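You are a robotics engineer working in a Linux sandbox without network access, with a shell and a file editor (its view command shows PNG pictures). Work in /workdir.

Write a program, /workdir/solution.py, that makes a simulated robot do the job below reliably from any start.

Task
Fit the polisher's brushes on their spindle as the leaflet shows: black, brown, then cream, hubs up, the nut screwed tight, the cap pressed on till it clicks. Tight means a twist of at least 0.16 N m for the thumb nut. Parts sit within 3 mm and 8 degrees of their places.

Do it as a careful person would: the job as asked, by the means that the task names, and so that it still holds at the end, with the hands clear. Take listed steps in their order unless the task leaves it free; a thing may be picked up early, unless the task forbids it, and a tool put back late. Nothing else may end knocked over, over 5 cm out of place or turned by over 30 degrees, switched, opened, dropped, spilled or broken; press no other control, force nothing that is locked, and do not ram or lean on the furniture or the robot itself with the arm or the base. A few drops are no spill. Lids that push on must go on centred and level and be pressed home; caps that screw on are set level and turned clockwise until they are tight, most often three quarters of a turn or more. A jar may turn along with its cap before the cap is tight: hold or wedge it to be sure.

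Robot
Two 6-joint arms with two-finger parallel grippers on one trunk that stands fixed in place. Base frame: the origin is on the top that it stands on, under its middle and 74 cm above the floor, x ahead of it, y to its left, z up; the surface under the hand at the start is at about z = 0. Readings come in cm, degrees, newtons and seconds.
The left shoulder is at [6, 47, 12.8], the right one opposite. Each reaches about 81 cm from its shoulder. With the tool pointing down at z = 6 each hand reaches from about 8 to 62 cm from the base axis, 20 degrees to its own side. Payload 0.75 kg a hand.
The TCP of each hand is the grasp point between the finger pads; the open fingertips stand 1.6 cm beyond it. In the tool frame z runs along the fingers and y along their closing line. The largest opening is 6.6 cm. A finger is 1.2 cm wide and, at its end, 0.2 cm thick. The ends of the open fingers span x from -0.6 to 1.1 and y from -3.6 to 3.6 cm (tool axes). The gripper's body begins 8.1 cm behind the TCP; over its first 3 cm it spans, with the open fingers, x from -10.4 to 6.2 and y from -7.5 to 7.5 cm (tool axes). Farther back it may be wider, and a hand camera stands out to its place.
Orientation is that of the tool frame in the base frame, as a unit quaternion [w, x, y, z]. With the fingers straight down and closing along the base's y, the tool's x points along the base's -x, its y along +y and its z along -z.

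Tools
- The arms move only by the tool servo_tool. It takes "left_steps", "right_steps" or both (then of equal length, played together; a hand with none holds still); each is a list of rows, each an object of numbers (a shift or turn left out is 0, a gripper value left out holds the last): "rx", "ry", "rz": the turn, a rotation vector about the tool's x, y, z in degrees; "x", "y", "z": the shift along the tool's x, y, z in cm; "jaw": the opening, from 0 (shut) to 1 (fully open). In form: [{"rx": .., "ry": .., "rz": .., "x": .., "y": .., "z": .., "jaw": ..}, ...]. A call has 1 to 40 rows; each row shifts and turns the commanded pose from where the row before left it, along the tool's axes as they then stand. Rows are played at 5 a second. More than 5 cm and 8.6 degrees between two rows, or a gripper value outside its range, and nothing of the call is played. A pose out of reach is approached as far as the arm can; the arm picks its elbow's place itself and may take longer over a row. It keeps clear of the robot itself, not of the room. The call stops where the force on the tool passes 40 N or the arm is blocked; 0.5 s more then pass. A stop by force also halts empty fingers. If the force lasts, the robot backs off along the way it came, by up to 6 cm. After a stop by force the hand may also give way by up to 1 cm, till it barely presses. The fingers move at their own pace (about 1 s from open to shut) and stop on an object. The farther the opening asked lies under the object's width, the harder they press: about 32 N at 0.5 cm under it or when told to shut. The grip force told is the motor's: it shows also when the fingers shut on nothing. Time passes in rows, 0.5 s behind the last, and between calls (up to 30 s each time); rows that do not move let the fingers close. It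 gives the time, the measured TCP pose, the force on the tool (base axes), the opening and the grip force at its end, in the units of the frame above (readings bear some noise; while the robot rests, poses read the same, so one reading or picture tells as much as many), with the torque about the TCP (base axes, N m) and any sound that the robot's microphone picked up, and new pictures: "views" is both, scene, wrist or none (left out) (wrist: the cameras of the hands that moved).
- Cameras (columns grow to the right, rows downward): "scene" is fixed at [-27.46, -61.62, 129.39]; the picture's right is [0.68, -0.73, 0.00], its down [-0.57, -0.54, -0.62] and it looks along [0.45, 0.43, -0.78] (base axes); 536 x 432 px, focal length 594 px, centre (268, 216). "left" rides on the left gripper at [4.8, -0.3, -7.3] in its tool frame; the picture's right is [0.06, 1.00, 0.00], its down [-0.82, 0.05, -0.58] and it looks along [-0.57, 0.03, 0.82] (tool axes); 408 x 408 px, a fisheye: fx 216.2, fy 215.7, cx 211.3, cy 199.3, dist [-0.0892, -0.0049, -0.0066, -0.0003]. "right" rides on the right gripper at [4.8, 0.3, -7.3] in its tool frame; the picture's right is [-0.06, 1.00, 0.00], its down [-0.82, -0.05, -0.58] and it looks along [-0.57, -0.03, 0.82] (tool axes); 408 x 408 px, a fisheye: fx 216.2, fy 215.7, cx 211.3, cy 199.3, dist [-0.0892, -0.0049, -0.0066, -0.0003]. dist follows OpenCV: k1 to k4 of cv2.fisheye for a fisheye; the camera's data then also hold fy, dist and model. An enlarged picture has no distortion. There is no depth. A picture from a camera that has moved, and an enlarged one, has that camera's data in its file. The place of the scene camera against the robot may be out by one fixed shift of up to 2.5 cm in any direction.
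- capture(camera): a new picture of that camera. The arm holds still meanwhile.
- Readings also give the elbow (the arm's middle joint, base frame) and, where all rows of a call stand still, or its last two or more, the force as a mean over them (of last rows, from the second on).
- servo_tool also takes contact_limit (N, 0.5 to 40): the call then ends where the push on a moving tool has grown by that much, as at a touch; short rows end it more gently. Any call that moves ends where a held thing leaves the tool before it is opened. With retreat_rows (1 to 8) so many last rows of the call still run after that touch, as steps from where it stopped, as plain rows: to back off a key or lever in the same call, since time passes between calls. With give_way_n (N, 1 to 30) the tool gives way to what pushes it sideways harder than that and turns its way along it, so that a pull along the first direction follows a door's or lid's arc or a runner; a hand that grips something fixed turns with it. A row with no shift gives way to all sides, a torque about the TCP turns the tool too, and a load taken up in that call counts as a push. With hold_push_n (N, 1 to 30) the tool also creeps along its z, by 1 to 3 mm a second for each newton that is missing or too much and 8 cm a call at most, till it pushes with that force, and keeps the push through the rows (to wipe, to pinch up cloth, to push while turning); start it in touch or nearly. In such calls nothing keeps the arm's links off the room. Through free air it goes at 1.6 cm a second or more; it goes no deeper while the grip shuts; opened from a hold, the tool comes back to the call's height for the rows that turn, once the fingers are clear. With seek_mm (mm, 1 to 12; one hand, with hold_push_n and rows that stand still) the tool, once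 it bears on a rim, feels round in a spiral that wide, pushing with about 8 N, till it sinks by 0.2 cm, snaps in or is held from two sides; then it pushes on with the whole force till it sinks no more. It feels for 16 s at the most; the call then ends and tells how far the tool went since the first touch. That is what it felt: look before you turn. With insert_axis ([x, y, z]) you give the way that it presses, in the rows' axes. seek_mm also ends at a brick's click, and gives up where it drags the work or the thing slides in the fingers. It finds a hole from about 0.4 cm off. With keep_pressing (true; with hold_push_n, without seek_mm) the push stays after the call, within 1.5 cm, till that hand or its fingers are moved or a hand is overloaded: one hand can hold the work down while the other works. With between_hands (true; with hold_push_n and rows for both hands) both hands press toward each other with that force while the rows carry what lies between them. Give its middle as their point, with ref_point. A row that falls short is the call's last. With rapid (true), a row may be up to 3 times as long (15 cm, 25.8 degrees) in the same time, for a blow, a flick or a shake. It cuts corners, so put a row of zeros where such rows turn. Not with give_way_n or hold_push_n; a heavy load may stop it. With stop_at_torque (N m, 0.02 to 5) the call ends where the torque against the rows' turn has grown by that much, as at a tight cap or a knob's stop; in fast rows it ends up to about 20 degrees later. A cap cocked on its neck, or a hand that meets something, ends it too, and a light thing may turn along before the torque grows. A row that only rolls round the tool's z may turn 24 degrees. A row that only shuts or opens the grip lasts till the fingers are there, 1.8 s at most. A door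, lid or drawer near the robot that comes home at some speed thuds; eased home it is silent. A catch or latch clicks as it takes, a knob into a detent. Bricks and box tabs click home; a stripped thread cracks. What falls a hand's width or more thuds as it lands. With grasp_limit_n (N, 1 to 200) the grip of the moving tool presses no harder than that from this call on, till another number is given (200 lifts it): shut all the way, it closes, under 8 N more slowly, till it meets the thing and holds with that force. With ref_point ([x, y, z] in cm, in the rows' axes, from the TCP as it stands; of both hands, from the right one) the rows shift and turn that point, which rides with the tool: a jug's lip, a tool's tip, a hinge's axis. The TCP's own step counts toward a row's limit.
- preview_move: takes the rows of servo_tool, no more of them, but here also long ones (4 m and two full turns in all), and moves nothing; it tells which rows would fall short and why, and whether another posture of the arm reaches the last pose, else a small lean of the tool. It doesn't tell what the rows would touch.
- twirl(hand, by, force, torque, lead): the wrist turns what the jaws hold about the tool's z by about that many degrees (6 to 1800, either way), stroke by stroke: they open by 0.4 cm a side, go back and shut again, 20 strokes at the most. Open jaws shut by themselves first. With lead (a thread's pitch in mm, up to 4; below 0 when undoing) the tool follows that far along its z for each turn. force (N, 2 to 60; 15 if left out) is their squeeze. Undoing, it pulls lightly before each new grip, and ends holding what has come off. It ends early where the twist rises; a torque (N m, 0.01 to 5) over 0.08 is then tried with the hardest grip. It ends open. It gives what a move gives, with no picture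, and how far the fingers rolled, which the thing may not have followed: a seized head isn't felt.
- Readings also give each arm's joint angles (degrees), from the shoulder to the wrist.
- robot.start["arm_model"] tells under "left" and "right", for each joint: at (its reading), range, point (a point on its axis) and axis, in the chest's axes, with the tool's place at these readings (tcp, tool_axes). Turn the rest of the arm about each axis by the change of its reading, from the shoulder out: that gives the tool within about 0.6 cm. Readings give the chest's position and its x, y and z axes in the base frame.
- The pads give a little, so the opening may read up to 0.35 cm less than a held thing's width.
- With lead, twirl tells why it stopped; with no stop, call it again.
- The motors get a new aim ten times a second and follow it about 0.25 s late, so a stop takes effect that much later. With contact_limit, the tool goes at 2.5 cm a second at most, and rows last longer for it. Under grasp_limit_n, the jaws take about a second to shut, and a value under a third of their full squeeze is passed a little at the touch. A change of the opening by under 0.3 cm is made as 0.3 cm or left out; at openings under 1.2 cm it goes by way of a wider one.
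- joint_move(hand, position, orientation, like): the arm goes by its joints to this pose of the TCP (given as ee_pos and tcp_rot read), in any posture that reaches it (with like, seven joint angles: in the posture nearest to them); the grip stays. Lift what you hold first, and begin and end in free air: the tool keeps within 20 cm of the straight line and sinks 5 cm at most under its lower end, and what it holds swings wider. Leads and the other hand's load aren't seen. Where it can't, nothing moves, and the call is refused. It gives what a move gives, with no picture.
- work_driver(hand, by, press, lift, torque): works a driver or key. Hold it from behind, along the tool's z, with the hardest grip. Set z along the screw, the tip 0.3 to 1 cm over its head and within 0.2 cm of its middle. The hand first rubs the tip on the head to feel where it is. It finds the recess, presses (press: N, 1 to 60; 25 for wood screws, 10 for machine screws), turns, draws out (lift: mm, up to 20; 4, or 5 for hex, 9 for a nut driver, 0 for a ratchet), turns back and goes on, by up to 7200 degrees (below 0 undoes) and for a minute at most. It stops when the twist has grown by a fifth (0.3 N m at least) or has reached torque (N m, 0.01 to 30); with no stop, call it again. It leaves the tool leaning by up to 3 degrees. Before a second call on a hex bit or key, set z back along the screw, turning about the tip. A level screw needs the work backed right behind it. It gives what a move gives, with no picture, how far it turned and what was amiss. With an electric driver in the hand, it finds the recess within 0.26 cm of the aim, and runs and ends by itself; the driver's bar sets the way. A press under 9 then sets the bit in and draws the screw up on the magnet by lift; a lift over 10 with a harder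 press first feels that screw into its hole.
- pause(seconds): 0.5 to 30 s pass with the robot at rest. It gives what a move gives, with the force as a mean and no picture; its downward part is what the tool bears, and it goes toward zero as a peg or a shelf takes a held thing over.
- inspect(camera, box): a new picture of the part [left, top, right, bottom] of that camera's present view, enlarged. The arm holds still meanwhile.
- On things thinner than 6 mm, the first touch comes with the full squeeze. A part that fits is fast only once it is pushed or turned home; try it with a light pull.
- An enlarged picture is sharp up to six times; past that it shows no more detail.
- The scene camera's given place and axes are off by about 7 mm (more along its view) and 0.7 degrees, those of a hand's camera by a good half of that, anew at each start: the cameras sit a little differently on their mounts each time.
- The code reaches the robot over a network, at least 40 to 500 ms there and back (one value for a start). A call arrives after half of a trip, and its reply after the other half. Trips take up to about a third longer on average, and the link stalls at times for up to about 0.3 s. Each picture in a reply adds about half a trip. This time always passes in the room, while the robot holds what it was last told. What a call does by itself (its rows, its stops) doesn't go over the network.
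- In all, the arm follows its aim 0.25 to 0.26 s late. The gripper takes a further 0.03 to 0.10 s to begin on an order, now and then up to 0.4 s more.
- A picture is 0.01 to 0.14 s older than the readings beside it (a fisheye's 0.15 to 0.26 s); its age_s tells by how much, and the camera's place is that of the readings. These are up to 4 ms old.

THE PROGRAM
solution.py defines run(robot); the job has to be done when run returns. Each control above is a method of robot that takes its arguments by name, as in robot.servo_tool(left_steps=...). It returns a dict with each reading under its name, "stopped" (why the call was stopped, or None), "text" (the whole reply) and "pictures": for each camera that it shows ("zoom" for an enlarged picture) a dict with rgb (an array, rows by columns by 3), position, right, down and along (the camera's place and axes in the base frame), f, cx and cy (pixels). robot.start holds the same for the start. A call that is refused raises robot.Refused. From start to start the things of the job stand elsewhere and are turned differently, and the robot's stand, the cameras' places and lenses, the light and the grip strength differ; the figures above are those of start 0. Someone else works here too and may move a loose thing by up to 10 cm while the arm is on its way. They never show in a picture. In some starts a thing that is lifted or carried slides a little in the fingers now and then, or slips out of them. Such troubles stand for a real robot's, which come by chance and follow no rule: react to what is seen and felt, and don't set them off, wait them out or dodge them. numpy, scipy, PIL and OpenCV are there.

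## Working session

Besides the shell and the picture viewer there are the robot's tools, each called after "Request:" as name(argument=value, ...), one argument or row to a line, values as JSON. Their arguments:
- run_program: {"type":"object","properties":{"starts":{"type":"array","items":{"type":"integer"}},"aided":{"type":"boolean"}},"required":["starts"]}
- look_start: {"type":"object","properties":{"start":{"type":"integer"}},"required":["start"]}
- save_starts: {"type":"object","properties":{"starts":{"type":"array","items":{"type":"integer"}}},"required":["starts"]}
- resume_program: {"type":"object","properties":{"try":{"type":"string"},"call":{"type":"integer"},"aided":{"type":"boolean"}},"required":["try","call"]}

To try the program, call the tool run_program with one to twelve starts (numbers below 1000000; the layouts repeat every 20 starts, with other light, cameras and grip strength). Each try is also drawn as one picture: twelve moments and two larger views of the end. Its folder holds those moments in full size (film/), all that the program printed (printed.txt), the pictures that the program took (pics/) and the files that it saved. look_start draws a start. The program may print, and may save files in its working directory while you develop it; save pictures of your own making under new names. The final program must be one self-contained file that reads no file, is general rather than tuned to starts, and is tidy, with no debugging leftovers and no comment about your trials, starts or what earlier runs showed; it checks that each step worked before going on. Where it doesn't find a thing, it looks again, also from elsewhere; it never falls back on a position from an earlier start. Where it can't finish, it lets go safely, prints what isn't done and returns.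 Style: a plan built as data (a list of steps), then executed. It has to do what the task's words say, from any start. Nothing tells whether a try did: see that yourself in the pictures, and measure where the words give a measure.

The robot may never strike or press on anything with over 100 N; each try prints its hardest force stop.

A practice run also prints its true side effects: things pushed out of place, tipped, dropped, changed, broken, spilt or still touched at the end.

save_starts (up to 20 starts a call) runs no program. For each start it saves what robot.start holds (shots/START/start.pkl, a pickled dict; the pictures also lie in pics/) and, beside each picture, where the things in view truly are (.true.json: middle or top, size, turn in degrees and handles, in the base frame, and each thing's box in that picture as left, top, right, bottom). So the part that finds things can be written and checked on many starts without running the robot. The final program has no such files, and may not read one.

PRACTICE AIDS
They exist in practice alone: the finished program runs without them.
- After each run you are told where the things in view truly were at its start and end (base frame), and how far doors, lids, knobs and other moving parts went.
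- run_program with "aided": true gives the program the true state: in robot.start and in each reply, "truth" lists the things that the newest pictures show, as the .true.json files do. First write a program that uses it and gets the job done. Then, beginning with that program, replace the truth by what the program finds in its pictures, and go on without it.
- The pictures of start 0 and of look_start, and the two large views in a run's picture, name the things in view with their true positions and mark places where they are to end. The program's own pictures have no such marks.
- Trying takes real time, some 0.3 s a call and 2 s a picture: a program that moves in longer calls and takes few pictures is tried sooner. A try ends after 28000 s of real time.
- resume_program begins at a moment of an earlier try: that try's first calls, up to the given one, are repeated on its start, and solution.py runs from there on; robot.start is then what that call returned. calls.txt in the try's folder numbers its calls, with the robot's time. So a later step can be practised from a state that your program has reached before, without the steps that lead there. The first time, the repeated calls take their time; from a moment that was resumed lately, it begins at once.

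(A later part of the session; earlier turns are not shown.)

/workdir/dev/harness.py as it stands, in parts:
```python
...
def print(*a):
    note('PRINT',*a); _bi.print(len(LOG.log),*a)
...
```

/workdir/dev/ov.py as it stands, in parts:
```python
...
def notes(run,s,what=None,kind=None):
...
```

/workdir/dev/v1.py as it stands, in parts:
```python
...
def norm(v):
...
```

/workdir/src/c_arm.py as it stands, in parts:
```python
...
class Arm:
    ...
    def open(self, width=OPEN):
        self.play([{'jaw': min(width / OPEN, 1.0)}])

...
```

Request:
run_program(
  starts=[1,2,3,4,5,6,7,8,9,10,11,12],
  aided=true,
)

```text
start 1: the program ran to its end; ended at 1176 s after 624 calls; force stops 0; side effects: none; picture: runs/023_start1/film.png
truly, at the start (base frame, cm): brush flange middle [35.0, 24.8, 0.5], turned -35.0 degrees; wheel brush middle [20.7, 1.1, 1.8], turned -9.0 degrees; spacer ring middle [46.5, 4.0, 0.6], turned 164.0 degrees; wheel brush middle [26.1, -20.8, 1.8], turned 38.0 degrees; spacer ring middle [13.3, -14.2, 0.6], turned -119.0 degrees; wheel brush middle [15.2, 24.1, 1.8], turned 117.0 degrees; brush flange middle [38.4, -1.8, 0.5], turned -52.0 degrees; ball bearing middle [48.9, -1.7, 0.5], turned -22.0 degrees; thumb nut middle [43.3, -13.6, 0.7], turned -146.0 degrees; end cap middle [36.7, 5.7, 0.8], turned -14.0 degrees
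truly, at the end (base frame, cm): brush flange middle [30.8, 1.0, 17.5], turned -32.0 degrees; wheel brush middle [30.8, 1.0, 5.7], turned 28.0 degrees; wheel brush middle [30.8, 1.0, 10.5], turned 30.0 degrees; wheel brush middle [30.8, 1.0, 15.3], turned 150.0 degrees; ball bearing middle [30.8, 1.0, 18.4], turned -17.0 degrees; thumb nut middle [30.8, 1.0, 19.7], turned -179.0 degrees; end cap middle [51.2, 34.3, 0.9], turned 7.0 degrees
62 stopped in row 11 (left hand): the held thing left the tool; the commanded pose is now the measured one: trying again
147 stopped in row 9 (left hand): the held thing left the tool; the commanded pose is now the measured one: trying again
204 the brown brush lies askew in the fingers: trying again
555 the cap is not where it was: trying again
568 the cap is not where it was: trying again
581 the cap is not where it was: trying again
594 the cap is not where it was: trying again
607 the cap is not where it was: trying again
620 Stopped: the cap is not where it was. Not done: set the cap on; press the cap till it clicks.
cpu 30 calls 624

start 2: the program ran to its end; ended at 1363 s after 704 calls; force stops 0; side effects: none; picture: runs/023_start2/film.png
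truly, at the start (base frame, cm): brush flange middle [26.3, 30.9, 0.5], turned -127.0 degrees; wheel brush middle [44.8, 30.7, 1.8], turned -104.0 degrees; spacer ring middle [23.8, 6.4, 0.6], turned 144.0 degrees; wheel brush middle [28.9, -18.0, 1.8], turned 11.0 degrees; spacer ring middle [47.1, 8.4, 0.6], turned -34.0 degrees; wheel brush middle [14.2, 20.8, 1.8], turned 88.0 degrees; brush flange middle [46.9, -35.7, 0.5], turned -14.0 degrees; ball bearing middle [25.9, -8.1, 0.5], turned 90.0 degrees; thumb nut middle [39.8, -9.0, 0.7], turned 102.0 degrees; end cap middle [46.2, -2.4, 0.8], turned 42.0 degrees
truly, at the end (base frame, cm): wheel brush middle [35.8, 1.0, 5.7], turned -150.0 degrees; wheel brush middle [35.8, 1.0, 10.5], turned 89.0 degrees; wheel brush middle [35.8, 1.0, 15.3], turned 90.0 degrees; brush flange middle [35.8, 1.0, 17.5], turned 90.0 degrees; ball bearing middle [35.8, 1.0, 18.4], turned 76.0 degrees; thumb nut middle [35.8, 1.0, 19.7], turned -160.0 degrees; end cap middle [35.8, 1.0, 21.6], turned 48.0 degrees
155 the brown brush is not in the fingers: trying again
182 stopped in row 3 (right hand): the held thing left the tool; the commanded pose is now the measured one: trying again
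298 stopped in row 5 (right hand): the held thing left the tool; the commanded pose is now the measured one: trying again
437 stopped in row 9 (left hand): the held thing left the tool; the commanded pose is now the measured one: trying again
700 All steps are done.
cpu 32 calls 704

start 3: the program ran to its end; ended at 1113 s after 630 calls; force stops 0; side effects: none; picture: runs/023_start3/film.png
truly, at the start (base frame, cm): brush flange middle [14.9, 29.2, 0.5], turned -46.0 degrees; wheel brush middle [43.6, 30.5, 1.8], turned 117.0 degrees; spacer ring middle [31.0, 33.2, 0.6], turned -11.0 degrees; wheel brush middle [50.3, 3.3, 1.8], turned -52.0 degrees; spacer ring middle [30.6, -30.9, 0.6], turned -26.0 degrees; wheel brush middle [10.2, 14.8, 1.8], turned -65.0 degrees; brush flange middle [32.9, -2.1, 0.5], turned 15.0 degrees; ball bearing middle [28.3, 8.9, 0.5], turned 3.0 degrees; thumb nut middle [18.6, -6.0, 0.7], turned -41.0 degrees; end cap middle [23.6, 2.3, 0.8], turned 179.0 degrees
truly, at the end (base frame, cm): brush flange middle [14.9, 29.2, 0.5], turned -46.0 degrees; wheel brush middle [35.8, 11.0, 5.7], turned 85.0 degrees; wheel brush middle [35.8, 11.0, 10.5], turned -27.0 degrees; wheel brush middle [35.8, 11.0, 15.3], turned -30.0 degrees; ball bearing middle [28.3, 8.9, 0.5], turned 3.0 degrees; thumb nut middle [18.6, -6.0, 0.7], turned -41.0 degrees; end cap middle [23.6, 2.3, 0.8], turned 179.0 degrees
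257 the cream brush is not in its place: trying again
334 the cream brush was not found: trying again
407 the cream brush was not found: trying again
480 the cream brush was not found: trying again
553 the cream brush was not found: trying again
626 Stopped: the cream brush was not found. Not done: fit the cream brush; fit the upper flange; fit the bearing; press the bearing home; set the thumb nut on; screw the thumb nut tight; set the cap on; press the cap till it clicks.
cpu 40 calls 630

start 4: the program ran to its end; ended at 1081 s after 539 calls; force stops 0; side effects: none; picture: runs/023_start4/film.png
truly, at the start (base frame, cm): brush flange middle [20.3, 7.3, 0.5], turned -36.0 degrees; wheel brush middle [50.8, 25.4, 1.8], turned 107.0 degrees; spacer ring middle [39.0, 28.6, 0.6], turned 103.0 degrees; wheel brush middle [41.4, -7.3, 1.8], turned 119.0 degrees; spacer ring middle [29.7, 3.0, 0.6], turned 134.0 degrees; wheel brush middle [49.2, 47.5, 1.8], turned 73.0 degrees; brush flange middle [38.8, -20.5, 0.5], turned 117.0 degrees; ball bearing middle [12.6, 24.4, 0.5], turned -163.0 degrees; thumb nut middle [47.7, 9.2, 0.7], turned 49.0 degrees; end cap middle [33.8, 26.2, 0.8], turned 35.0 degrees
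truly, at the end (base frame, cm): wheel brush middle [30.8, 16.0, 5.7], turned 91.0 degrees; spacer ring middle [30.8, 16.0, 12.9], turned 90.0 degrees; wheel brush middle [30.8, 16.0, 10.5], turned 91.0 degrees; spacer ring middle [30.8, 16.0, 8.1], turned 88.0 degrees; wheel brush middle [30.8, 16.0, 15.3], turned 30.0 degrees; brush flange middle [30.8, 16.0, 17.6], turned -150.0 degrees; ball bearing middle [30.8, 16.0, 18.5], turned -145.0 degrees; thumb nut middle [30.8, 16.0, 19.7], turned 78.0 degrees; end cap middle [30.8, 16.0, 21.6], turned 65.0 degrees
535 All steps are done.
cpu 25 calls 539

start 5: the program ran to its end; ended at 729 s after 411 calls; force stops 0; side effects: none; picture: runs/023_start5/film.png
truly, at the start (base frame, cm): brush flange middle [31.8, -3.7, 0.5], turned -5.0 degrees; wheel brush middle [42.0, 3.5, 1.8], turned -173.0 degrees; spacer ring middle [12.8, 20.5, 0.6], turned 143.0 degrees; wheel brush middle [48.8, -10.3, 1.8], turned -92.0 degrees; spacer ring middle [37.1, -15.3, 0.6], turned 66.0 degrees; wheel brush middle [25.1, 46.8, 1.8], turned -169.0 degrees; brush flange middle [23.2, -21.9, 0.5], turned 7.0 degrees; ball bearing middle [16.4, -6.7, 0.5], turned -156.0 degrees; thumb nut middle [26.1, 19.7, 0.7], turned 82.0 degrees; end cap middle [18.5, -12.0, 0.8], turned 91.0 degrees
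truly, at the end (base frame, cm): wheel brush middle [30.8, 6.0, 5.7], turned -150.0 degrees; spacer ring middle [12.8, 20.5, 0.6], turned 143.0 degrees; wheel brush middle [44.2, 49.6, 5.2], turned 15.0 degrees; spacer ring middle [30.8, 6.0, 8.1], turned 30.0 degrees; wheel brush middle [25.1, 46.8, 1.8], turned -169.0 degrees; brush flange middle [23.2, -21.9, 0.5], turned 7.0 degrees; ball bearing middle [16.4, -6.7, 0.5], turned -156.0 degrees; thumb nut middle [26.1, 19.7, 0.7], turned 82.0 degrees; end cap middle [18.5, -12.0, 0.8], turned 91.0 degrees
213 stopped in row 9 (left hand): the held thing left the tool; the commanded pose is now the measured one: trying again
252 a pose is out of reach: trying again
291 a pose is out of reach: trying again
330 a pose is out of reach: trying again
369 a pose is out of reach: trying again
408 Stopped: a pose is out of reach. Not done: fit the brown brush; fit the upper spacer; fit the cream brush; fit the upper flange; fit the bearing; press the bearing home; set the thumb nut on; screw the thumb nut tight; set the cap on; press the cap till it clicks.
cpu 29 calls 411

start 6: the program ran to its end; ended at 1179 s after 662 calls; force stops 0; side effects: none; picture: runs/023_start6/film.png
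truly, at the start (base frame, cm): brush flange middle [17.5, 20.5, 0.5], turned 147.0 degrees; wheel brush middle [41.7, 25.0, 1.8], turned -22.0 degrees; spacer ring middle [3.5, 19.4, 0.6], turned -124.0 degrees; wheel brush middle [50.5, 9.4, 1.8], turned -70.0 degrees; spacer ring middle [32.7, -1.5, 0.6], turned 53.0 degrees; wheel brush middle [27.4, 45.7, 1.8], turned -163.0 degrees; brush flange middle [29.6, 21.3, 0.5], turned 62.0 degrees; ball bearing middle [22.1, -23.4, 0.5], turned 57.0 degrees; thumb nut middle [20.2, -8.9, 0.7], turned -129.0 degrees; end cap middle [14.2, 32.8, 0.8], turned -112.0 degrees
truly, at the end (base frame, cm): brush flange middle [30.8, 11.0, 17.5], turned 151.0 degrees; wheel brush middle [30.8, 11.0, 5.7], turned -30.0 degrees; wheel brush middle [30.8, 11.0, 10.5], turned -90.0 degrees; wheel brush middle [30.8, 11.0, 15.3], turned 155.0 degrees; thumb nut middle [30.8, 11.0, 19.7], turned -108.0 degrees; end cap middle [30.8, 11.0, 21.6], turned -70.0 degrees
60 stopped in row 5 (left hand): the held thing left the tool; the commanded pose is now the measured one: trying again
363 the bearing lies askew in the fingers: trying again
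658 All steps are done.
cpu 27 calls 662

start 7: the program ran to its end; ended at 921 s after 578 calls; force stops 0; side effects: none; picture: runs/023_start7/film.png
truly, at the start (base frame, cm): brush flange middle [23.7, 9.6, 0.5], turned -81.0 degrees; wheel brush middle [42.0, 29.0, 1.8], turned -38.0 degrees; spacer ring middle [17.4, 27.3, 0.6], turned -111.0 degrees; wheel brush middle [50.5, 0.5, 1.8], turned 17.0 degrees; spacer ring middle [30.3, -21.4, 0.6], turned -38.0 degrees; wheel brush middle [37.4, 49.6, 1.8], turned -58.0 degrees; brush flange middle [11.1, 1.1, 0.5], turned -78.0 degrees; ball bearing middle [36.2, -16.5, 0.5], turned -47.0 degrees; thumb nut middle [16.5, 18.1, 0.7], turned 41.0 degrees; end cap middle [47.1, 9.8, 0.8], turned 52.0 degrees
truly, at the end (base frame, cm): wheel brush middle [35.8, 11.0, 5.7], turned -31.0 degrees; wheel brush middle [35.8, 11.0, 10.5], turned 30.0 degrees; wheel brush middle [35.8, 11.0, 15.3], turned -150.0 degrees; brush flange middle [35.8, 11.0, 17.5], turned 24.0 degrees; ball bearing middle [35.8, 11.0, 18.4], turned -35.0 degrees; thumb nut middle [35.8, 11.0, 19.7], turned 38.0 degrees; end cap middle [35.8, 11.0, 21.6], turned 123.0 degrees
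90 the black brush is not in the fingers: trying again
574 All steps are done.
cpu 26 calls 578

start 8: the program ran to its end; ended at 1203 s after 674 calls; force stops 0; side effects: none; picture: runs/023_start8/film.png
truly, at the start (base frame, cm): brush flange middle [48.2, 5.4, 0.5], turned 94.0 degrees; wheel brush middle [52.9, 23.6, 1.8], turned -14.0 degrees; spacer ring middle [23.5, 9.5, 0.6], turned 70.0 degrees; wheel brush middle [26.1, -28.0, 1.8], turned -33.0 degrees; spacer ring middle [45.0, -1.5, 0.6], turned 171.0 degrees; wheel brush middle [32.8, 20.1, 1.8], turned 111.0 degrees; brush flange middle [22.9, 2.8, 0.5], turned 173.0 degrees; ball bearing middle [34.0, -8.9, 0.5], turned 15.0 degrees; thumb nut middle [20.7, -6.6, 0.7], turned -101.0 degrees; end cap middle [28.1, -10.6, 0.8], turned -41.0 degrees; leaflet middle [62.3, -34.4, 13.3], turned -102.0 degrees
truly, at the end (base frame, cm): brush flange middle [30.8, 1.0, 17.5], turned 89.0 degrees; wheel brush middle [30.8, 1.0, 5.7], turned -31.0 degrees; wheel brush middle [30.8, 1.0, 10.5], turned 89.0 degrees; wheel brush middle [30.8, 1.0, 15.3], turned 94.0 degrees; ball bearing middle [30.8, 1.0, 18.4], turned 85.0 degrees; thumb nut middle [30.8, 1.0, 19.7], turned -104.0 degrees; end cap middle [30.8, 1.0, 21.6], turned 106.0 degrees
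154 stopped in row 9 (right hand): the held thing left the tool; the commanded pose is now the measured one: trying again
360 the bearing is not in its place: trying again
378 the bearing is not in its place: trying again
396 the bearing is not in its place: trying again
670 All steps are done.
cpu 34 calls 674

start 9: the program ran to its end; ended at 1156 s after 700 calls; force stops 0; side effects: none; picture: runs/023_start9/film.png
truly, at the start (base frame, cm): brush flange middle [23.0, -2.1, 0.5], turned 37.0 degrees; wheel brush middle [40.9, 15.7, 1.8], turned -155.0 degrees; spacer ring middle [28.5, 21.8, 0.6], turned 32.0 degrees; wheel brush middle [46.8, -28.0, 1.8], turned -63.0 degrees; spacer ring middle [14.5, 0.0, 0.6], turned 58.0 degrees; wheel brush middle [22.9, 38.4, 1.8], turned 39.0 degrees; brush flange middle [25.3, -28.6, 0.5], turned -89.0 degrees; ball bearing middle [25.5, 12.3, 0.5], turned -23.0 degrees; thumb nut middle [44.1, -12.3, 0.7], turned 8.0 degrees; end cap middle [57.0, 21.3, 0.8], turned 149.0 degrees
truly, at the end (base frame, cm): wheel brush middle [35.8, 1.0, 5.7], turned -149.0 degrees; wheel brush middle [35.8, 1.0, 10.5], turned 30.0 degrees; wheel brush middle [35.8, 1.0, 15.3], turned 33.0 degrees; brush flange middle [35.8, 1.0, 17.5], turned 31.0 degrees; ball bearing middle [35.8, 1.0, 18.4], turned -11.0 degrees; thumb nut middle [35.8, 1.0, 19.7], turned 152.0 degrees; end cap middle [35.8, 1.0, 21.6], turned 111.0 degrees
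96 stopped in row 2 (left hand): the held thing left the tool; the commanded pose is now the measured one: trying again
177 the brown brush is not in the fingers: trying again
199 stopped in row 4 (right hand): the held thing left the tool; the commanded pose is now the measured one: trying again
427 the bearing lies askew in the fingers: trying again
696 All steps are done.
cpu 33 calls 700

start 10: the program ran to its end; ended at 1142 s after 700 calls; force stops 0; side effects: none; picture: runs/023_start10/film.png
truly, at the start (base frame, cm): brush flange middle [28.0, 6.4, 0.5], turned -177.0 degrees; wheel brush middle [49.3, -1.8, 1.8], turned 114.0 degrees; spacer ring middle [45.3, 10.8, 0.6], turned -92.0 degrees; wheel brush middle [42.4, -25.3, 1.8], turned 163.0 degrees; spacer ring middle [8.1, -25.6, 0.6], turned 7.0 degrees; wheel brush middle [38.6, 31.5, 1.8], turned -71.0 degrees; brush flange middle [47.4, -37.5, 0.5], turned 144.0 degrees; ball bearing middle [22.5, -20.6, 0.5], turned 125.0 degrees; thumb nut middle [15.0, 10.7, 0.7], turned -113.0 degrees; end cap middle [13.6, -23.5, 0.8], turned 110.0 degrees
truly, at the end (base frame, cm): wheel brush middle [30.8, -9.0, 5.7], turned 150.0 degrees; wheel brush middle [30.8, -9.0, 10.5], turned -150.0 degrees; wheel brush middle [30.8, -9.0, 15.3], turned -152.0 degrees; brush flange middle [47.4, -37.5, 0.5], turned 144.0 degrees; ball bearing middle [22.5, -20.6, 0.5], turned 125.0 degrees; thumb nut middle [15.0, 10.7, 0.7], turned -113.0 degrees; end cap middle [13.6, -23.5, 0.8], turned 110.0 degrees
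108 the black brush is not in its place: trying again
193 the brown brush is not in the fingers: trying again
330 the cream brush is not in its place: trying again
408 the cream brush was not found: trying again
480 the cream brush was not found: trying again
552 the cream brush was not found: trying again
624 the cream brush was not found: trying again
696 Stopped: the cream brush was not found. Not done: fit the cream brush; fit the upper flange; fit the bearing; press the bearing home; set the thumb nut on; screw the thumb nut tight; set the cap on; press the cap till it clicks.
cpu 43 calls 700

start 11: the program ran to its end; ended at 736 s after 424 calls; force stops 0; side effects: none; picture: runs/023_start11/film.png
truly, at the start (base frame, cm): brush flange middle [48.9, 12.7, 0.5], turned 73.0 degrees; wheel brush middle [43.0, 25.4, 1.8], turned 2.0 degrees; spacer ring middle [26.7, 8.0, 0.6], turned -82.0 degrees; wheel brush middle [42.5, -4.4, 1.8], turned -61.0 degrees; spacer ring middle [15.2, 17.3, 0.6], turned 76.0 degrees; wheel brush middle [36.0, 46.7, 1.8], turned -154.0 degrees; brush flange middle [49.8, -18.7, 0.5], turned -112.0 degrees; ball bearing middle [16.3, -0.4, 0.5], turned -120.0 degrees; thumb nut middle [33.6, 22.8, 0.7], turned -168.0 degrees; end cap middle [42.2, 7.6, 0.8], turned 149.0 degrees
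truly, at the end (base frame, cm): wheel brush middle [35.8, 11.0, 5.7], turned -31.0 degrees; wheel brush middle [35.8, 11.0, 10.5], turned -90.0 degrees; wheel brush middle [35.8, 11.0, 15.3], turned 149.0 degrees; brush flange middle [35.8, 11.0, 17.6], turned -90.0 degrees; ball bearing middle [35.8, 11.0, 19.7], turned -95.0 degrees; thumb nut middle [33.6, 22.8, 0.7], turned -168.0 degrees; end cap middle [48.0, 45.7, 0.8], turned -77.0 degrees
336 the bearing is not in its place: trying again
354 the bearing is not in its place: trying again
370 the bearing is not in its place: trying again
388 the bearing is not in its place: trying again
404 the bearing is not in its place: trying again
420 Stopped: the bearing is not in its place. Not done: fit the bearing; press the bearing home; set the thumb nut on; screw the thumb nut tight; set the cap on; press the cap till it clicks.
cpu 27 calls 424

start 12: the program ran to its end; ended at 1092 s after 633 calls; force stops 0; side effects: none; picture: runs/023_start12/film.png
truly, at the start (base frame, cm): brush flange middle [48.9, 1.3, 0.5], turned 157.0 degrees; wheel brush middle [58.2, 22.8, 1.8], turned -103.0 degrees; spacer ring middle [28.8, 6.3, 0.6], turned -178.0 degrees; wheel brush middle [50.0, -11.8, 1.8], turned 119.0 degrees; spacer ring middle [9.2, -10.6, 0.6], turned 81.0 degrees; wheel brush middle [54.4, 41.0, 1.8], turned 38.0 degrees; brush flange middle [27.9, -18.5, 0.5], turned -31.0 degrees; ball bearing middle [38.0, 16.0, 0.5], turned -100.0 degrees; thumb nut middle [21.1, 9.6, 0.7], turned -168.0 degrees; end cap middle [30.4, 21.5, 0.8], turned -114.0 degrees
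truly, at the end (base frame, cm): wheel brush middle [35.8, 6.0, 5.7], turned -149.0 degrees; spacer ring middle [35.8, 6.0, 8.1], turned 149.0 degrees; wheel brush middle [35.8, 6.0, 10.5], turned 89.0 degrees; spacer ring middle [35.8, 6.0, 12.9], turned 150.0 degrees; wheel brush middle [35.8, 6.0, 15.3], turned -32.0 degrees; brush flange middle [35.8, 6.0, 17.5], turned -32.0 degrees; ball bearing middle [35.8, 6.0, 18.4], turned -67.0 degrees; thumb nut middle [35.8, 6.0, 19.7], turned 154.0 degrees; end cap middle [35.8, 6.0, 21.6], turned -107.0 degrees
174 stopped in row 9 (left hand): the held thing left the tool; the commanded pose is now the measured one: trying again
346 the bearing is not in its place: trying again
364 the bearing is not in its place: trying again
384 the bearing is not in its place: trying again
629 All steps are done.
cpu 29 calls 633
```

```bash
cd /workdir && for s in 1 2 5 6 7 8 9 10 12; do echo "=== $s"; grep -v "settle" runs/023_start$s/notes.txt | grep -B4 -A5 -E "PRINT.*(left the tool|not in the fingers)" | cut -c1-190 | grep -v -E "PRINT stopped|^--"; done
```

```text
=== 1
[57]   take 1.82 12.7 in tool [-0.03  0.01  0.7 ] [-1.   1.3  1.9]
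[59] put cap left [48. 46.  0.]
[61]    ! servo_tool stopped in row 11 (left hand): the held thing left the tool; the commanded pose is now the measured one thud 
[61]     relax [46.4  34.76 31.07] swing 38 [-1.   0.9 -0.9] [ 0.04 -0.08  0.05]
[63] tour left 3 ['cap']
[71] pick flange left [38.35 -1.37  0.  ] lean 30 swing -80
[75]   close flange [38.35 -1.37  0.  ] -> [38.32 -1.57 -0.08] q 0.71 ([38.4, -1.8, 0.5], -52.0, 0)
[81]   take 4.86 33.5 in tool [ 0.22 -0.    0.96] [-5.5  5.9  3.5]
[86]   held flange d [0.09 0.01 0.04] at [30.76  1.41 23.82] tilt 0.7 yaw 52.3 q 0.72 ([30.6, 1.2, 24.3], 22.0, 0)
[138]   close spacer [46.4   4.42  0.  ] -> [46.52  4.21 -0.25] q 0.68 ([46.5, 4.0, 0.6], 164.0, 0)
[143]   take 2.89 33.1 in tool [ 0.08 -0.01  0.97] [-2.8  1.7  3.9]
[146]    ! servo_tool stopped in row 9 (left hand): the held thing left the tool; the commanded pose is now the measured one thud 
[146]     relax [44.61  7.15 30.67] swing -8 [ 2.5 -1.6  1.8] [ 0.13  0.08 -0.02]
[148] tour left 3 ['spacer']
[156] pick spacer left [44.59  9.7   0.  ] lean 30 swing 0
[160]   close spacer [44.59  9.7   0.  ] -> [44.7   9.63 -0.15] q 0.71 ([44.8, 9.3, 0.6], 162.0, 0)
[164]   take 2.89 32.3 in tool [-0.   -0.    0.89] [-1.   0.1  4.4]
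[169]   held spacer d [0.1  0.03 0.03] at [30.76  1.03 24.05] tilt 0.2 yaw 57.1 q 0.78 ([30.6, 0.8, 24.6], 145.0, 0)
=== 2
[136]     relax [36.    0.8  11.57] swing -2 [ 1.6 -2.9  2.8] [0.12 0.01 0.01]
[140]   height spacer 7.5 -> 7.54 q 0.48 ([35.8, 1.0, 8.1], 149.0, 0)
[141] pick brown brush left [ 28.79 -18.12   0.  ] lean 30 swing 0
[146]   close brown brush [ 28.79 -18.12   0.  ] -> [ 28.89 -18.07  -0.03] q 0.62 ([28.9, -18.0, 1.8], 11.0, 0)
[155] PRINT the brown brush is not in the fingers: trying again
[156] tour right 3 ['brown brush']
[167] pick brown brush right [ 34.43 -25.98   0.  ] lean 20 swing 0
[171]   close brown brush [ 34.43 -25.98   0.  ] -> [ 34.37 -25.9    0.16] q 0.49 ([34.6, -25.7, 1.8], 11.0, 0)
[175]   take 3.71 27.5 in tool [ 0.16 -0.01  0.97] [-1.3 -0.8  7.3]
[177] put brown brush right [16.  0.  0.]
[180]   held brown brush d [-0.17  0.16 -0.09] at [15.43 -1.68  7.42] tilt 0.3 yaw 20.8 q 0.58 ([15.5, -1.6, 9.2], 52.0, 0)
[181]    ! servo_tool stopped in row 3 (right hand): the held thing left the tool; the commanded pose is now the measured one None 
[181]     relax [15.85 -0.35  7.21] swing 0 [0.1 0.3 1.7] [-0.11  0.   -0.02]
[183] tour left 3 ['brown brush']
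[193] pick brown brush left [16.27 -0.17  0.  ] lean 30 swing 0
[197]   close brown brush [16.27 -0.17  0.  ] -> [16.41 -0.21  0.01] q 0.56 ([16.3, -0.1, 1.8], 55.0, 0)
[203]   take 3.67 26.6 in tool [ 0.13 -0.    0.97] [-0.7 -1.   3.9]
[208]   held brown brush d [-0.07 -0.01 -0.03] at [36.06  0.81 23.34] tilt 0.7 yaw 46.0 q 0.68 ([36.0, 1.0, 25.1], 77.0, 1)
[292]   close flange [ 46.76 -35.87   0.  ] -> [ 46.72 -35.85   0.05] q 0.7 ([46.9, -35.7, 0.5], -14.0, 0)
[296]   take 4.89 26.9 in tool [0.06 0.   0.94] [ 0.8 -0.9  6.4]
[297]    ! servo_tool stopped in row 5 (right hand): the held thing left the tool; the commanded pose is now the measured one None 
[297]     relax [ 46.77 -35.87   3.65] swing 1 [ 0.5  0.6 -3.3] [-0.02 -0.04  0.02]
[299] tour right 3 ['flange']
[309] pick flange right [ 46.71 -35.87   0.  ] lean 20 swing 0
[313]   close flange [ 46.71 -35.87   0.  ] -> [ 46.72 -35.8    0.07] q 0.69 ([46.9, -35.6, 0.5], -13.0, 0)
[317]   take 4.89 26.7 in tool [ 0.13 -0.    0.93] [-1.6  0.1  4.6]
[319] put flange right [14.  0.  0.]
[429]   close thumb nut [12.  0.  0.] -> [12.2  -0.12 -0.12] q 0.8 ([12.1, 0.1, 0.7], 168.0, 0)
[433]   take 3.23 27.5 in tool [0.14 0.   0.95] [0.7 0.4 7. ]
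[436]    ! servo_tool stopped in row 9 (left hand): the held thing left the tool; the commanded pose is now the measured one thud 
[436]     relax [13.14  2.33 30.81] swing -34 [ 1.  -0.4  0.4] [-0.01  0.03  0.01]
[438] tour left 3 ['thumb nut']
[445] tour left 7 ['thumb nut']
[461] pick thumb nut left [13.26  2.62  0.  ] lean 30 swing -8
[465]   close thumb nut [13.26  2.62  0.  ] -> [13.29  2.51 -0.09] q 0.77 ([13.2, 2.6, 0.7], 171.0, 0)
[470]   take 3.25 26.9 in tool [0.04 0.   0.94] [-0.1 -1.   3.6]
=== 5
[205]   close brown brush [48. 46.  0.] -> [48.06 46.2   0.14] q 0.55 ([47.7, 45.9, 1.8], -40.0, 0)
[209]   take 3.7 32.8 in tool [ 0.04 -0.01  0.94] [-2.5 -0.3  4. ]
[212]    ! servo_tool stopped in row 9 (left hand): the held thing left the tool; the commanded pose is now the measured one thud 
[212]     relax [45.43 46.38 30.93] swing 0 [-0.7  0.3 -1.1] [ 0.02 -0.11  0.  ]
[214] tour left 3 ['brown brush']
[221] tour left 7 ['brown brush']
[236] tour right 7 ['brown brush']
[251]    ! servo_tool None None allow a turn about the tool's z of: [150.0, -200.0]
chest position: [0.01, 0.0, 12.81]
=== 6
[52]   close flange [29.66 21.1   0.  ] -> [29.7  21.14 -0.05] q 0.66 ([29.6, 21.3, 0.5], 62.0, 0)
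[56]   take 4.83 32.5 in tool [0.19 0.   1.  ] [-0.5  0.3  3.1]
[59]    ! servo_tool stopped in row 5 (left hand): the held thing left the tool; the commanded pose is now the measured one None 
[59]     relax [28.63 23.51 19.42] swing -16 [ 0.1  0.  -2.1] [-0.08 -0.08  0.03]
[61] tour left 3 ['flange']
[70] pick flange left [28.35 23.49  0.  ] lean 30 swing -16
[74]   close flange [28.35 23.49  0.  ] -> [28.41 23.48 -0.09] q 0.68 ([28.2, 23.7, 0.5], 64.0, 0)
[79]   take 4.83 32.7 in tool [ 0.2  -0.    1.02] [ 0.1 -2.   4.3]
[84]   held flange d [-0.06  0.17  0.16] at [30.8  11.21 23.25] tilt 1.2 yaw 41.2 q 0.72 ([30.6, 11.3, 23.7], 71.0, 1)
=== 7
[73]     relax [35.52 10.86 11.89] swing 19 [-4.6  4.4  6.1] [0.13 0.13 0.01]
[77]   height flange 3.0 -> 3.07 q 0.5 ([35.8, 11.0, 3.5], -30.0, 0)
[78] pick black brush left [41.71 28.95  0.  ] lean 30 swing 0
[83]   close black brush [41.71 28.95  0.  ] -> [41.6  28.99  0.15] q 0.55 ([42.0, 29.0, 1.8], -38.0, 0)
[90] PRINT the black brush is not in the fingers: trying again
[91] tour left 3 ['black brush']
[100] pick black brush left [36.21 30.04  0.  ] lean 30 swing -8
[104]   close black brush [36.21 30.04  0.  ] -> [36.26 30.01  0.17] q 0.57 ([36.6, 30.1, 1.8], -37.0, 0)
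[108]   take 3.65 32.8 in tool [-0.02  0.01  0.96] [-0.1 -1.1  1.1]
[113]   held black brush d [-0.05 -0.02 -0.03] at [35.44 10.73 23.42] tilt 0.3 yaw 36.9 q 0.52 ([35.9, 10.9, 25.1], -51.0, 1)
=== 8
[150]   take 3.69 24.1 in tool [0.15 0.   1.09] [3.2 2.4 0.4]
[152] put brown brush right [12.  8.  0.]
[153]    ! servo_tool stopped in row 9 (right hand): the held thing left the tool; the commanded pose is now the measured one thud 
[153]     relax [ 24.26 -29.05  30.82] swing 1 [0.1 0.5 0.7] [-0.01  0.   -0.04]
[155] tour right 3 ['brown brush']
[164] pick brown brush right [ 27.3  -28.59   0.  ] lean 20 swing 0
[168]   close brown brush [ 27.3  -28.59   0.  ] -> [ 27.22 -28.55   0.2 ] q 0.56 ([27.8, -28.8, 1.8], -34.0, 0)
[172]   take 3.69 24.2 in tool [ 0.07 -0.    1.03] [0.7 0.6 2.6]
[174] put brown brush right [12.  8.  0.]
=== 9
[87]   take 3.67 33.3 in tool [ 0.1  -0.01  1.05] [-2.2  1.1  3.7]
[92]   held black brush d [ 0.28 -0.29 -0.26] at [36.4   0.49 22.95] tilt 0.7 yaw 40.4 q 0.5 ([36.2, 0.8, 24.8], -170.0, 0)
[95]    ! servo_tool stopped in row 2 (left hand): the held thing left the tool; the commanded pose is now the measured one thud 
[95]     relax [35.66  1.04 25.93] swing 21 [-0.4  0.8 -0.5] [-0.11 -0.06 -0.04]
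[101]   height black brush 3.9 -> 3.72 q 0.49 ([35.8, 1.0, 5.7], -149.0, 0)
[102] pick spacer left [14.65 -0.19  0.  ] lean 30 swing -8
[107]   close spacer [14.65 -0.19  0.  ] -> [14.7  -0.27 -0.09] q 0.7 ([14.5, 0.0, 0.6], 58.0, 0)
[111]   take 2.88 33.3 in tool [0.13 0.   1.01] [0.4 2.1 4.9]
[116]   held spacer d [-0.06  0.15  0.1 ] at [35.87  0.92 23.72] tilt 0.7 yaw 57.3 q 0.74 ([35.7, 1.1, 24.3], 88.0, 1)
[151] put brown brush right [ 12. -12.   0.]
[154]   held brown brush d [-0.05 -0.08 -0.09] at [ 11.44 -13.74   7.84] tilt 0.3 yaw 21.0 q 0.61 ([11.4, -13.5, 9.5], -7.0, 1)
[162] pick brown brush left [ 12. -12.   0.] lean 30 swing -40
[168]   close brown brush [ 12. -12.   0.] -> [ 12.01 -12.02  -0.1 ] q 0.53 ([11.9, -11.8, 1.8], -7.0, 0)
[177] PRINT the brown brush is not in the fingers: trying again
[178] tour right 3 ['brown brush']
[189] pick brown brush right [  5.13 -12.35   0.  ] lean 20 swing -24
[193]   close brown brush [  5.13 -12.35   0.  ] -> [  5.06 -12.34   0.16] q 0.49 ([5.0, -12.0, 1.8], -2.0, 0)
[197]   take 3.67 32.9 in tool [ 0.06 -0.    0.97] [-0.6 -1.7  5.2]
[198]    ! servo_tool stopped in row 4 (right hand): the held thing left the tool; the commanded pose is now the measured one None 
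[198]     relax [  5.18 -12.42   6.29] swing -24 [ 0.3 -0.3 -2.9] [ 0.13 -0.03  0.07]
[200] tour right 3 ['brown brush']
[210] pick brown brush right [  5.2  -12.35   0.  ] lean 20 swing -24
[214]   close brown brush [  5.2  -12.35   0.  ] -> [  5.12 -12.33   0.14] q 0.55 ([5.1, -12.1, 1.8], -1.0, 0)
[218]   take 3.67 32.8 in tool [ 0.15 -0.01  0.91] [-1.5  1.   6.3]
[220] put brown brush right [16.  0.  0.]
=== 10
[176]     relax [31.35 -8.85 11.97] swing -29 [-0.4 -0.6  4.3] [-0.09  0.03 -0.06]
[180]   height spacer 7.5 -> 7.5 q 0.48 ([30.8, -9.0, 8.1], -148.0, 0)
[181] pick brown brush right [ 42.71 -25.14   0.  ] lean 30 swing 0
[186]   close brown brush [ 42.71 -25.14   0.  ] -> [ 42.64 -25.14   0.04] q 0.54 ([42.4, -25.3, 1.8], 163.0, 0)
[193] PRINT the brown brush is not in the fingers: trying again
[194] tour right 3 ['brown brush']
[203] pick brown brush right [ 50.53 -26.69   0.  ] lean 30 swing 0
[207]   close brown brush [ 50.53 -26.69   0.  ] -> [ 50.47 -26.63   0.09] q 0.56 ([50.3, -26.7, 1.8], 163.0, 0)
[211]   take 3.69 29.1 in tool [0.2  0.   0.94] [0.2 0.1 3.9]
[216]   held brown brush d [-0.    0.09 -0.3 ] at [30.95 -8.84 23.46] tilt 0.7 yaw 43.7 q 0.58 ([30.7, -8.9, 25.1], -165.0, 1)
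=== 12
[166]   close brown brush [46. 60.  0.] -> [45.56 60.   -0.07] q 0.53 ([45.5, 60.0, 1.8], -174.0, 0)
[170]   take 3.68 33.3 in tool [-0.04  0.    0.91] [-1.   0.8  4.3]
[173]    ! servo_tool stopped in row 9 (left hand): the held thing left the tool; the commanded pose is now the measured one thud 
[173]     relax [43.59 59.16 30.95] swing 0 [-0.8 -0.6 -1.4] [0.03 0.01 0.01]
[175] tour left 3 ['brown brush']
[183] pick brown brush left [44.64 59.51  0.  ] lean 30 swing 0
[187]   close brown brush [44.64 59.51  0.  ] -> [44.88 59.71 -0.27] q 0.49 ([44.6, 59.6, 1.8], -168.0, 0)
[191]   take 3.68 32.7 in tool [-0.03  0.    0.95] [0.1 0.5 4. ]
[196]   held brown brush d [-0.06  0.03 -0.64] at [35.88  6.09 22.78] tilt 1.1 yaw 28.3 q 0.58 ([35.7, 5.9, 24.6], 119.0, 1)
```

```bash
cd /workdir && python3 - <<'E'
import re,numpy as np
for s in range(1,13):
    out=[]
    for l in open(f'runs/023_start{s}/notes.txt'):
        m=re.match(r'\[(\d+)\]\s+held (.*?) d \[(.*?)\] at \[(.*?)\] tilt (\S+) yaw (\S+) q (\S+) (.*)',l)
        if m:
            d=np.array(m[3].split(),float)
            if np.linalg.norm(d)>.3 or float(m[5])>3 or float(m[7])<.48: out.append(f'   {m[1]} {m[2]} d {d} tilt {m[5]} q {m[7]} {m[8]}')
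        if 'PRINT' in l and 'not found' not in l: out.append('   '+l.strip()[:70])
    print(s); print('\n'.join(out))
E
```

```text
1
   [62] PRINT stopped in row 11 (left hand): the held thing left the tool
   [147] PRINT stopped in row 9 (left hand): the held thing left the tool
   204 brown brush d [0.05 0.49 0.73] tilt 18.5 q 0.68 ([30.7, 1.0, 22.9], 28.0, 0)
   [204] PRINT the brown brush lies askew in the fingers: trying again
   326 bearing d [-0.04  0.02 -0.02] tilt 2.1 q 0.46 ([30.8, 1.0, 20.5], -17.0, 2)
   [555] PRINT the cap is not where it was: trying again
   [568] PRINT the cap is not where it was: trying again
   [581] PRINT the cap is not where it was: trying again
   [594] PRINT the cap is not where it was: trying again
   [607] PRINT the cap is not where it was: trying again
   [620] PRINT Stopped: the cap is not where it was. Not done: set the ca
2
   96 black brush d [ 0.03 -0.18 -0.8 ] tilt 0.4 q 0.58 ([35.9, 0.7, 24.4], -138.0, 1)
   [155] PRINT the brown brush is not in the fingers: trying again
   [182] PRINT stopped in row 3 (right hand): the held thing left the too
   [298] PRINT stopped in row 5 (right hand): the held thing left the too
   374 bearing d [-0.06  0.06  0.01] tilt 8.4 q 0.79 ([35.8, 1.0, 21.5], 75.0, 9)
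   [437] PRINT stopped in row 9 (left hand): the held thing left the tool
   [700] PRINT All steps are done.
3
   [257] PRINT the cream brush is not in its place: trying again
4
   61 flange d [ 0.02  0.12 -0.35] tilt 1.3 q 0.69 ([31.0, 16.2, 24.1], -13.0, 1)
   127 spacer d [ 0.04 -0.04 -0.16] tilt 3.5 q 0.66 ([30.8, 16.1, 20.9], 90.0, 4)
   350 thumb nut d [-0.1   0.17  0.05] tilt 11.8 q 0.78 ([30.9, 15.9, 21.8], 74.0, 12)
   [535] PRINT All steps are done.
5
   93 flange d [-0.05  0.06  0.03] tilt 5.4 q 0.64 ([30.8, 5.9, 21.3], 29.0, 5)
   124 black brush d [ 0.22 -0.16 -0.14] tilt 1.5 q 0.57 ([30.7, 6.1, 25.4], -152.0, 0)
   [213] PRINT stopped in row 9 (left hand): the held thing left the tool
   [252] PRINT a pose is out of reach: trying again
   [291] PRINT a pose is out of reach: trying again
   [330] PRINT a pose is out of reach: trying again
   [369] PRINT a pose is out of reach: trying again
   [408] PRINT Stopped: a pose is out of reach. Not done: fit the brown b
6
   [60] PRINT stopped in row 5 (left hand): the held thing left the tool;
   123 black brush d [ 0.08  0.01 -0.64] tilt 0.4 q 0.51 ([30.8, 11.1, 24.7], -47.0, 1)
   354 bearing d [-0.01  0.    0.01] tilt 17.0 q 0.66 ([30.8, 11.0, 23.0], 73.0, 17)
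   363 bearing d [ 0.19 -0.37 -0.26] tilt 15.2 q 0.56 ([30.8, 11.0, 21.4], 76.0, 8)
   [363] PRINT the bearing lies askew in the fingers: trying again
   [658] PRINT All steps are done.
7
   [90] PRINT the black brush is not in the fingers: trying again
   [574] PRINT All steps are done.
8
   89 black brush d [-0.01 -0.24 -0.19] tilt 0.6 q 0.56 ([30.7, 0.7, 25.5], -50.0, 0)
   [154] PRINT stopped in row 9 (right hand): the held thing left the too
   177 brown brush d [-0.34  0.22 -0.06] tilt 0.5 q 0.68 ([14.1, 6.8, 9.0], 57.0, 0)
   231 spacer d [-0.14  0.04 -0.24] tilt 3.1 q 0.8 ([30.5, 1.1, 24.4], -162.0, 3)
   291 flange d [-0.15  0.13 -0.59] tilt 2.6 q 0.71 ([30.6, 1.3, 23.9], 79.0, 2)
   [360] PRINT the bearing is not in its place: trying again
   [378] PRINT the bearing is not in its place: trying again
   [396] PRINT the bearing is not in its place: trying again
   618 cap d [-0.25  0.17  0.1 ] tilt 0.3 q 0.59 ([13.6, -1.6, 8.9], 55.0, 0)
   [670] PRINT All steps are done.
9
   92 black brush d [ 0.28 -0.29 -0.26] tilt 0.7 q 0.5 ([36.2, 0.8, 24.8], -170.0, 0)
   [96] PRINT stopped in row 2 (left hand): the held thing left the tool;
   [177] PRINT the brown brush is not in the fingers: trying again
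   [199] PRINT stopped in row 4 (right hand): the held thing left the too
   404 bearing d [-0.15  0.22  0.11] tilt 15.6 q 0.72 ([35.8, 0.9, 21.8], -8.0, 16)
   414 bearing d [ 0.01 -0.02 -0.03] tilt 4.4 q 0.72 ([36.0, 0.7, 22.7], -10.0, 5)
   427 bearing d [ 0.32 -0.32 -0.38] tilt 12.3 q 0.55 ([35.8, 1.0, 21.1], -11.0, 1)
   [427] PRINT the bearing lies askew in the fingers: trying again
   [696] PRINT All steps are done.
10
   [108] PRINT the black brush is not in its place: trying again
   [193] PRINT the brown brush is not in the fingers: trying again
   216 brown brush d [-0.    0.09 -0.3 ] tilt 0.7 q 0.58 ([30.7, -8.9, 25.1], -165.0, 1)
   [330] PRINT the cream brush is not in its place: trying again
11
   [336] PRINT the bearing is not in its place: trying again
   [354] PRINT the bearing is not in its place: trying again
   [370] PRINT the bearing is not in its place: trying again
   [388] PRINT the bearing is not in its place: trying again
   [404] PRINT the bearing is not in its place: trying again
   [420] PRINT Stopped: the bearing is not in its place. Not done: fit th
12
   88 black brush d [ 0.19 -0.25 -0.32] tilt 0.4 q 0.51 ([35.6, 5.8, 25.6], -132.0, 1)
   [174] PRINT stopped in row 9 (left hand): the held thing left the tool
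   196 brown brush d [-0.06  0.03 -0.64] tilt 1.1 q 0.58 ([35.7, 5.9, 24.6], 119.0, 1)
   [346] PRINT the bearing is not in its place: trying again
   [364] PRINT the bearing is not in its place: trying again
   [384] PRINT the bearing is not in its place: trying again
   610 cap d [0.02 0.06 0.03] tilt 0.5 q 0.46 ([35.8, 6.0, 21.7], -106.0, 0)
   [629] PRINT All steps are done.
```

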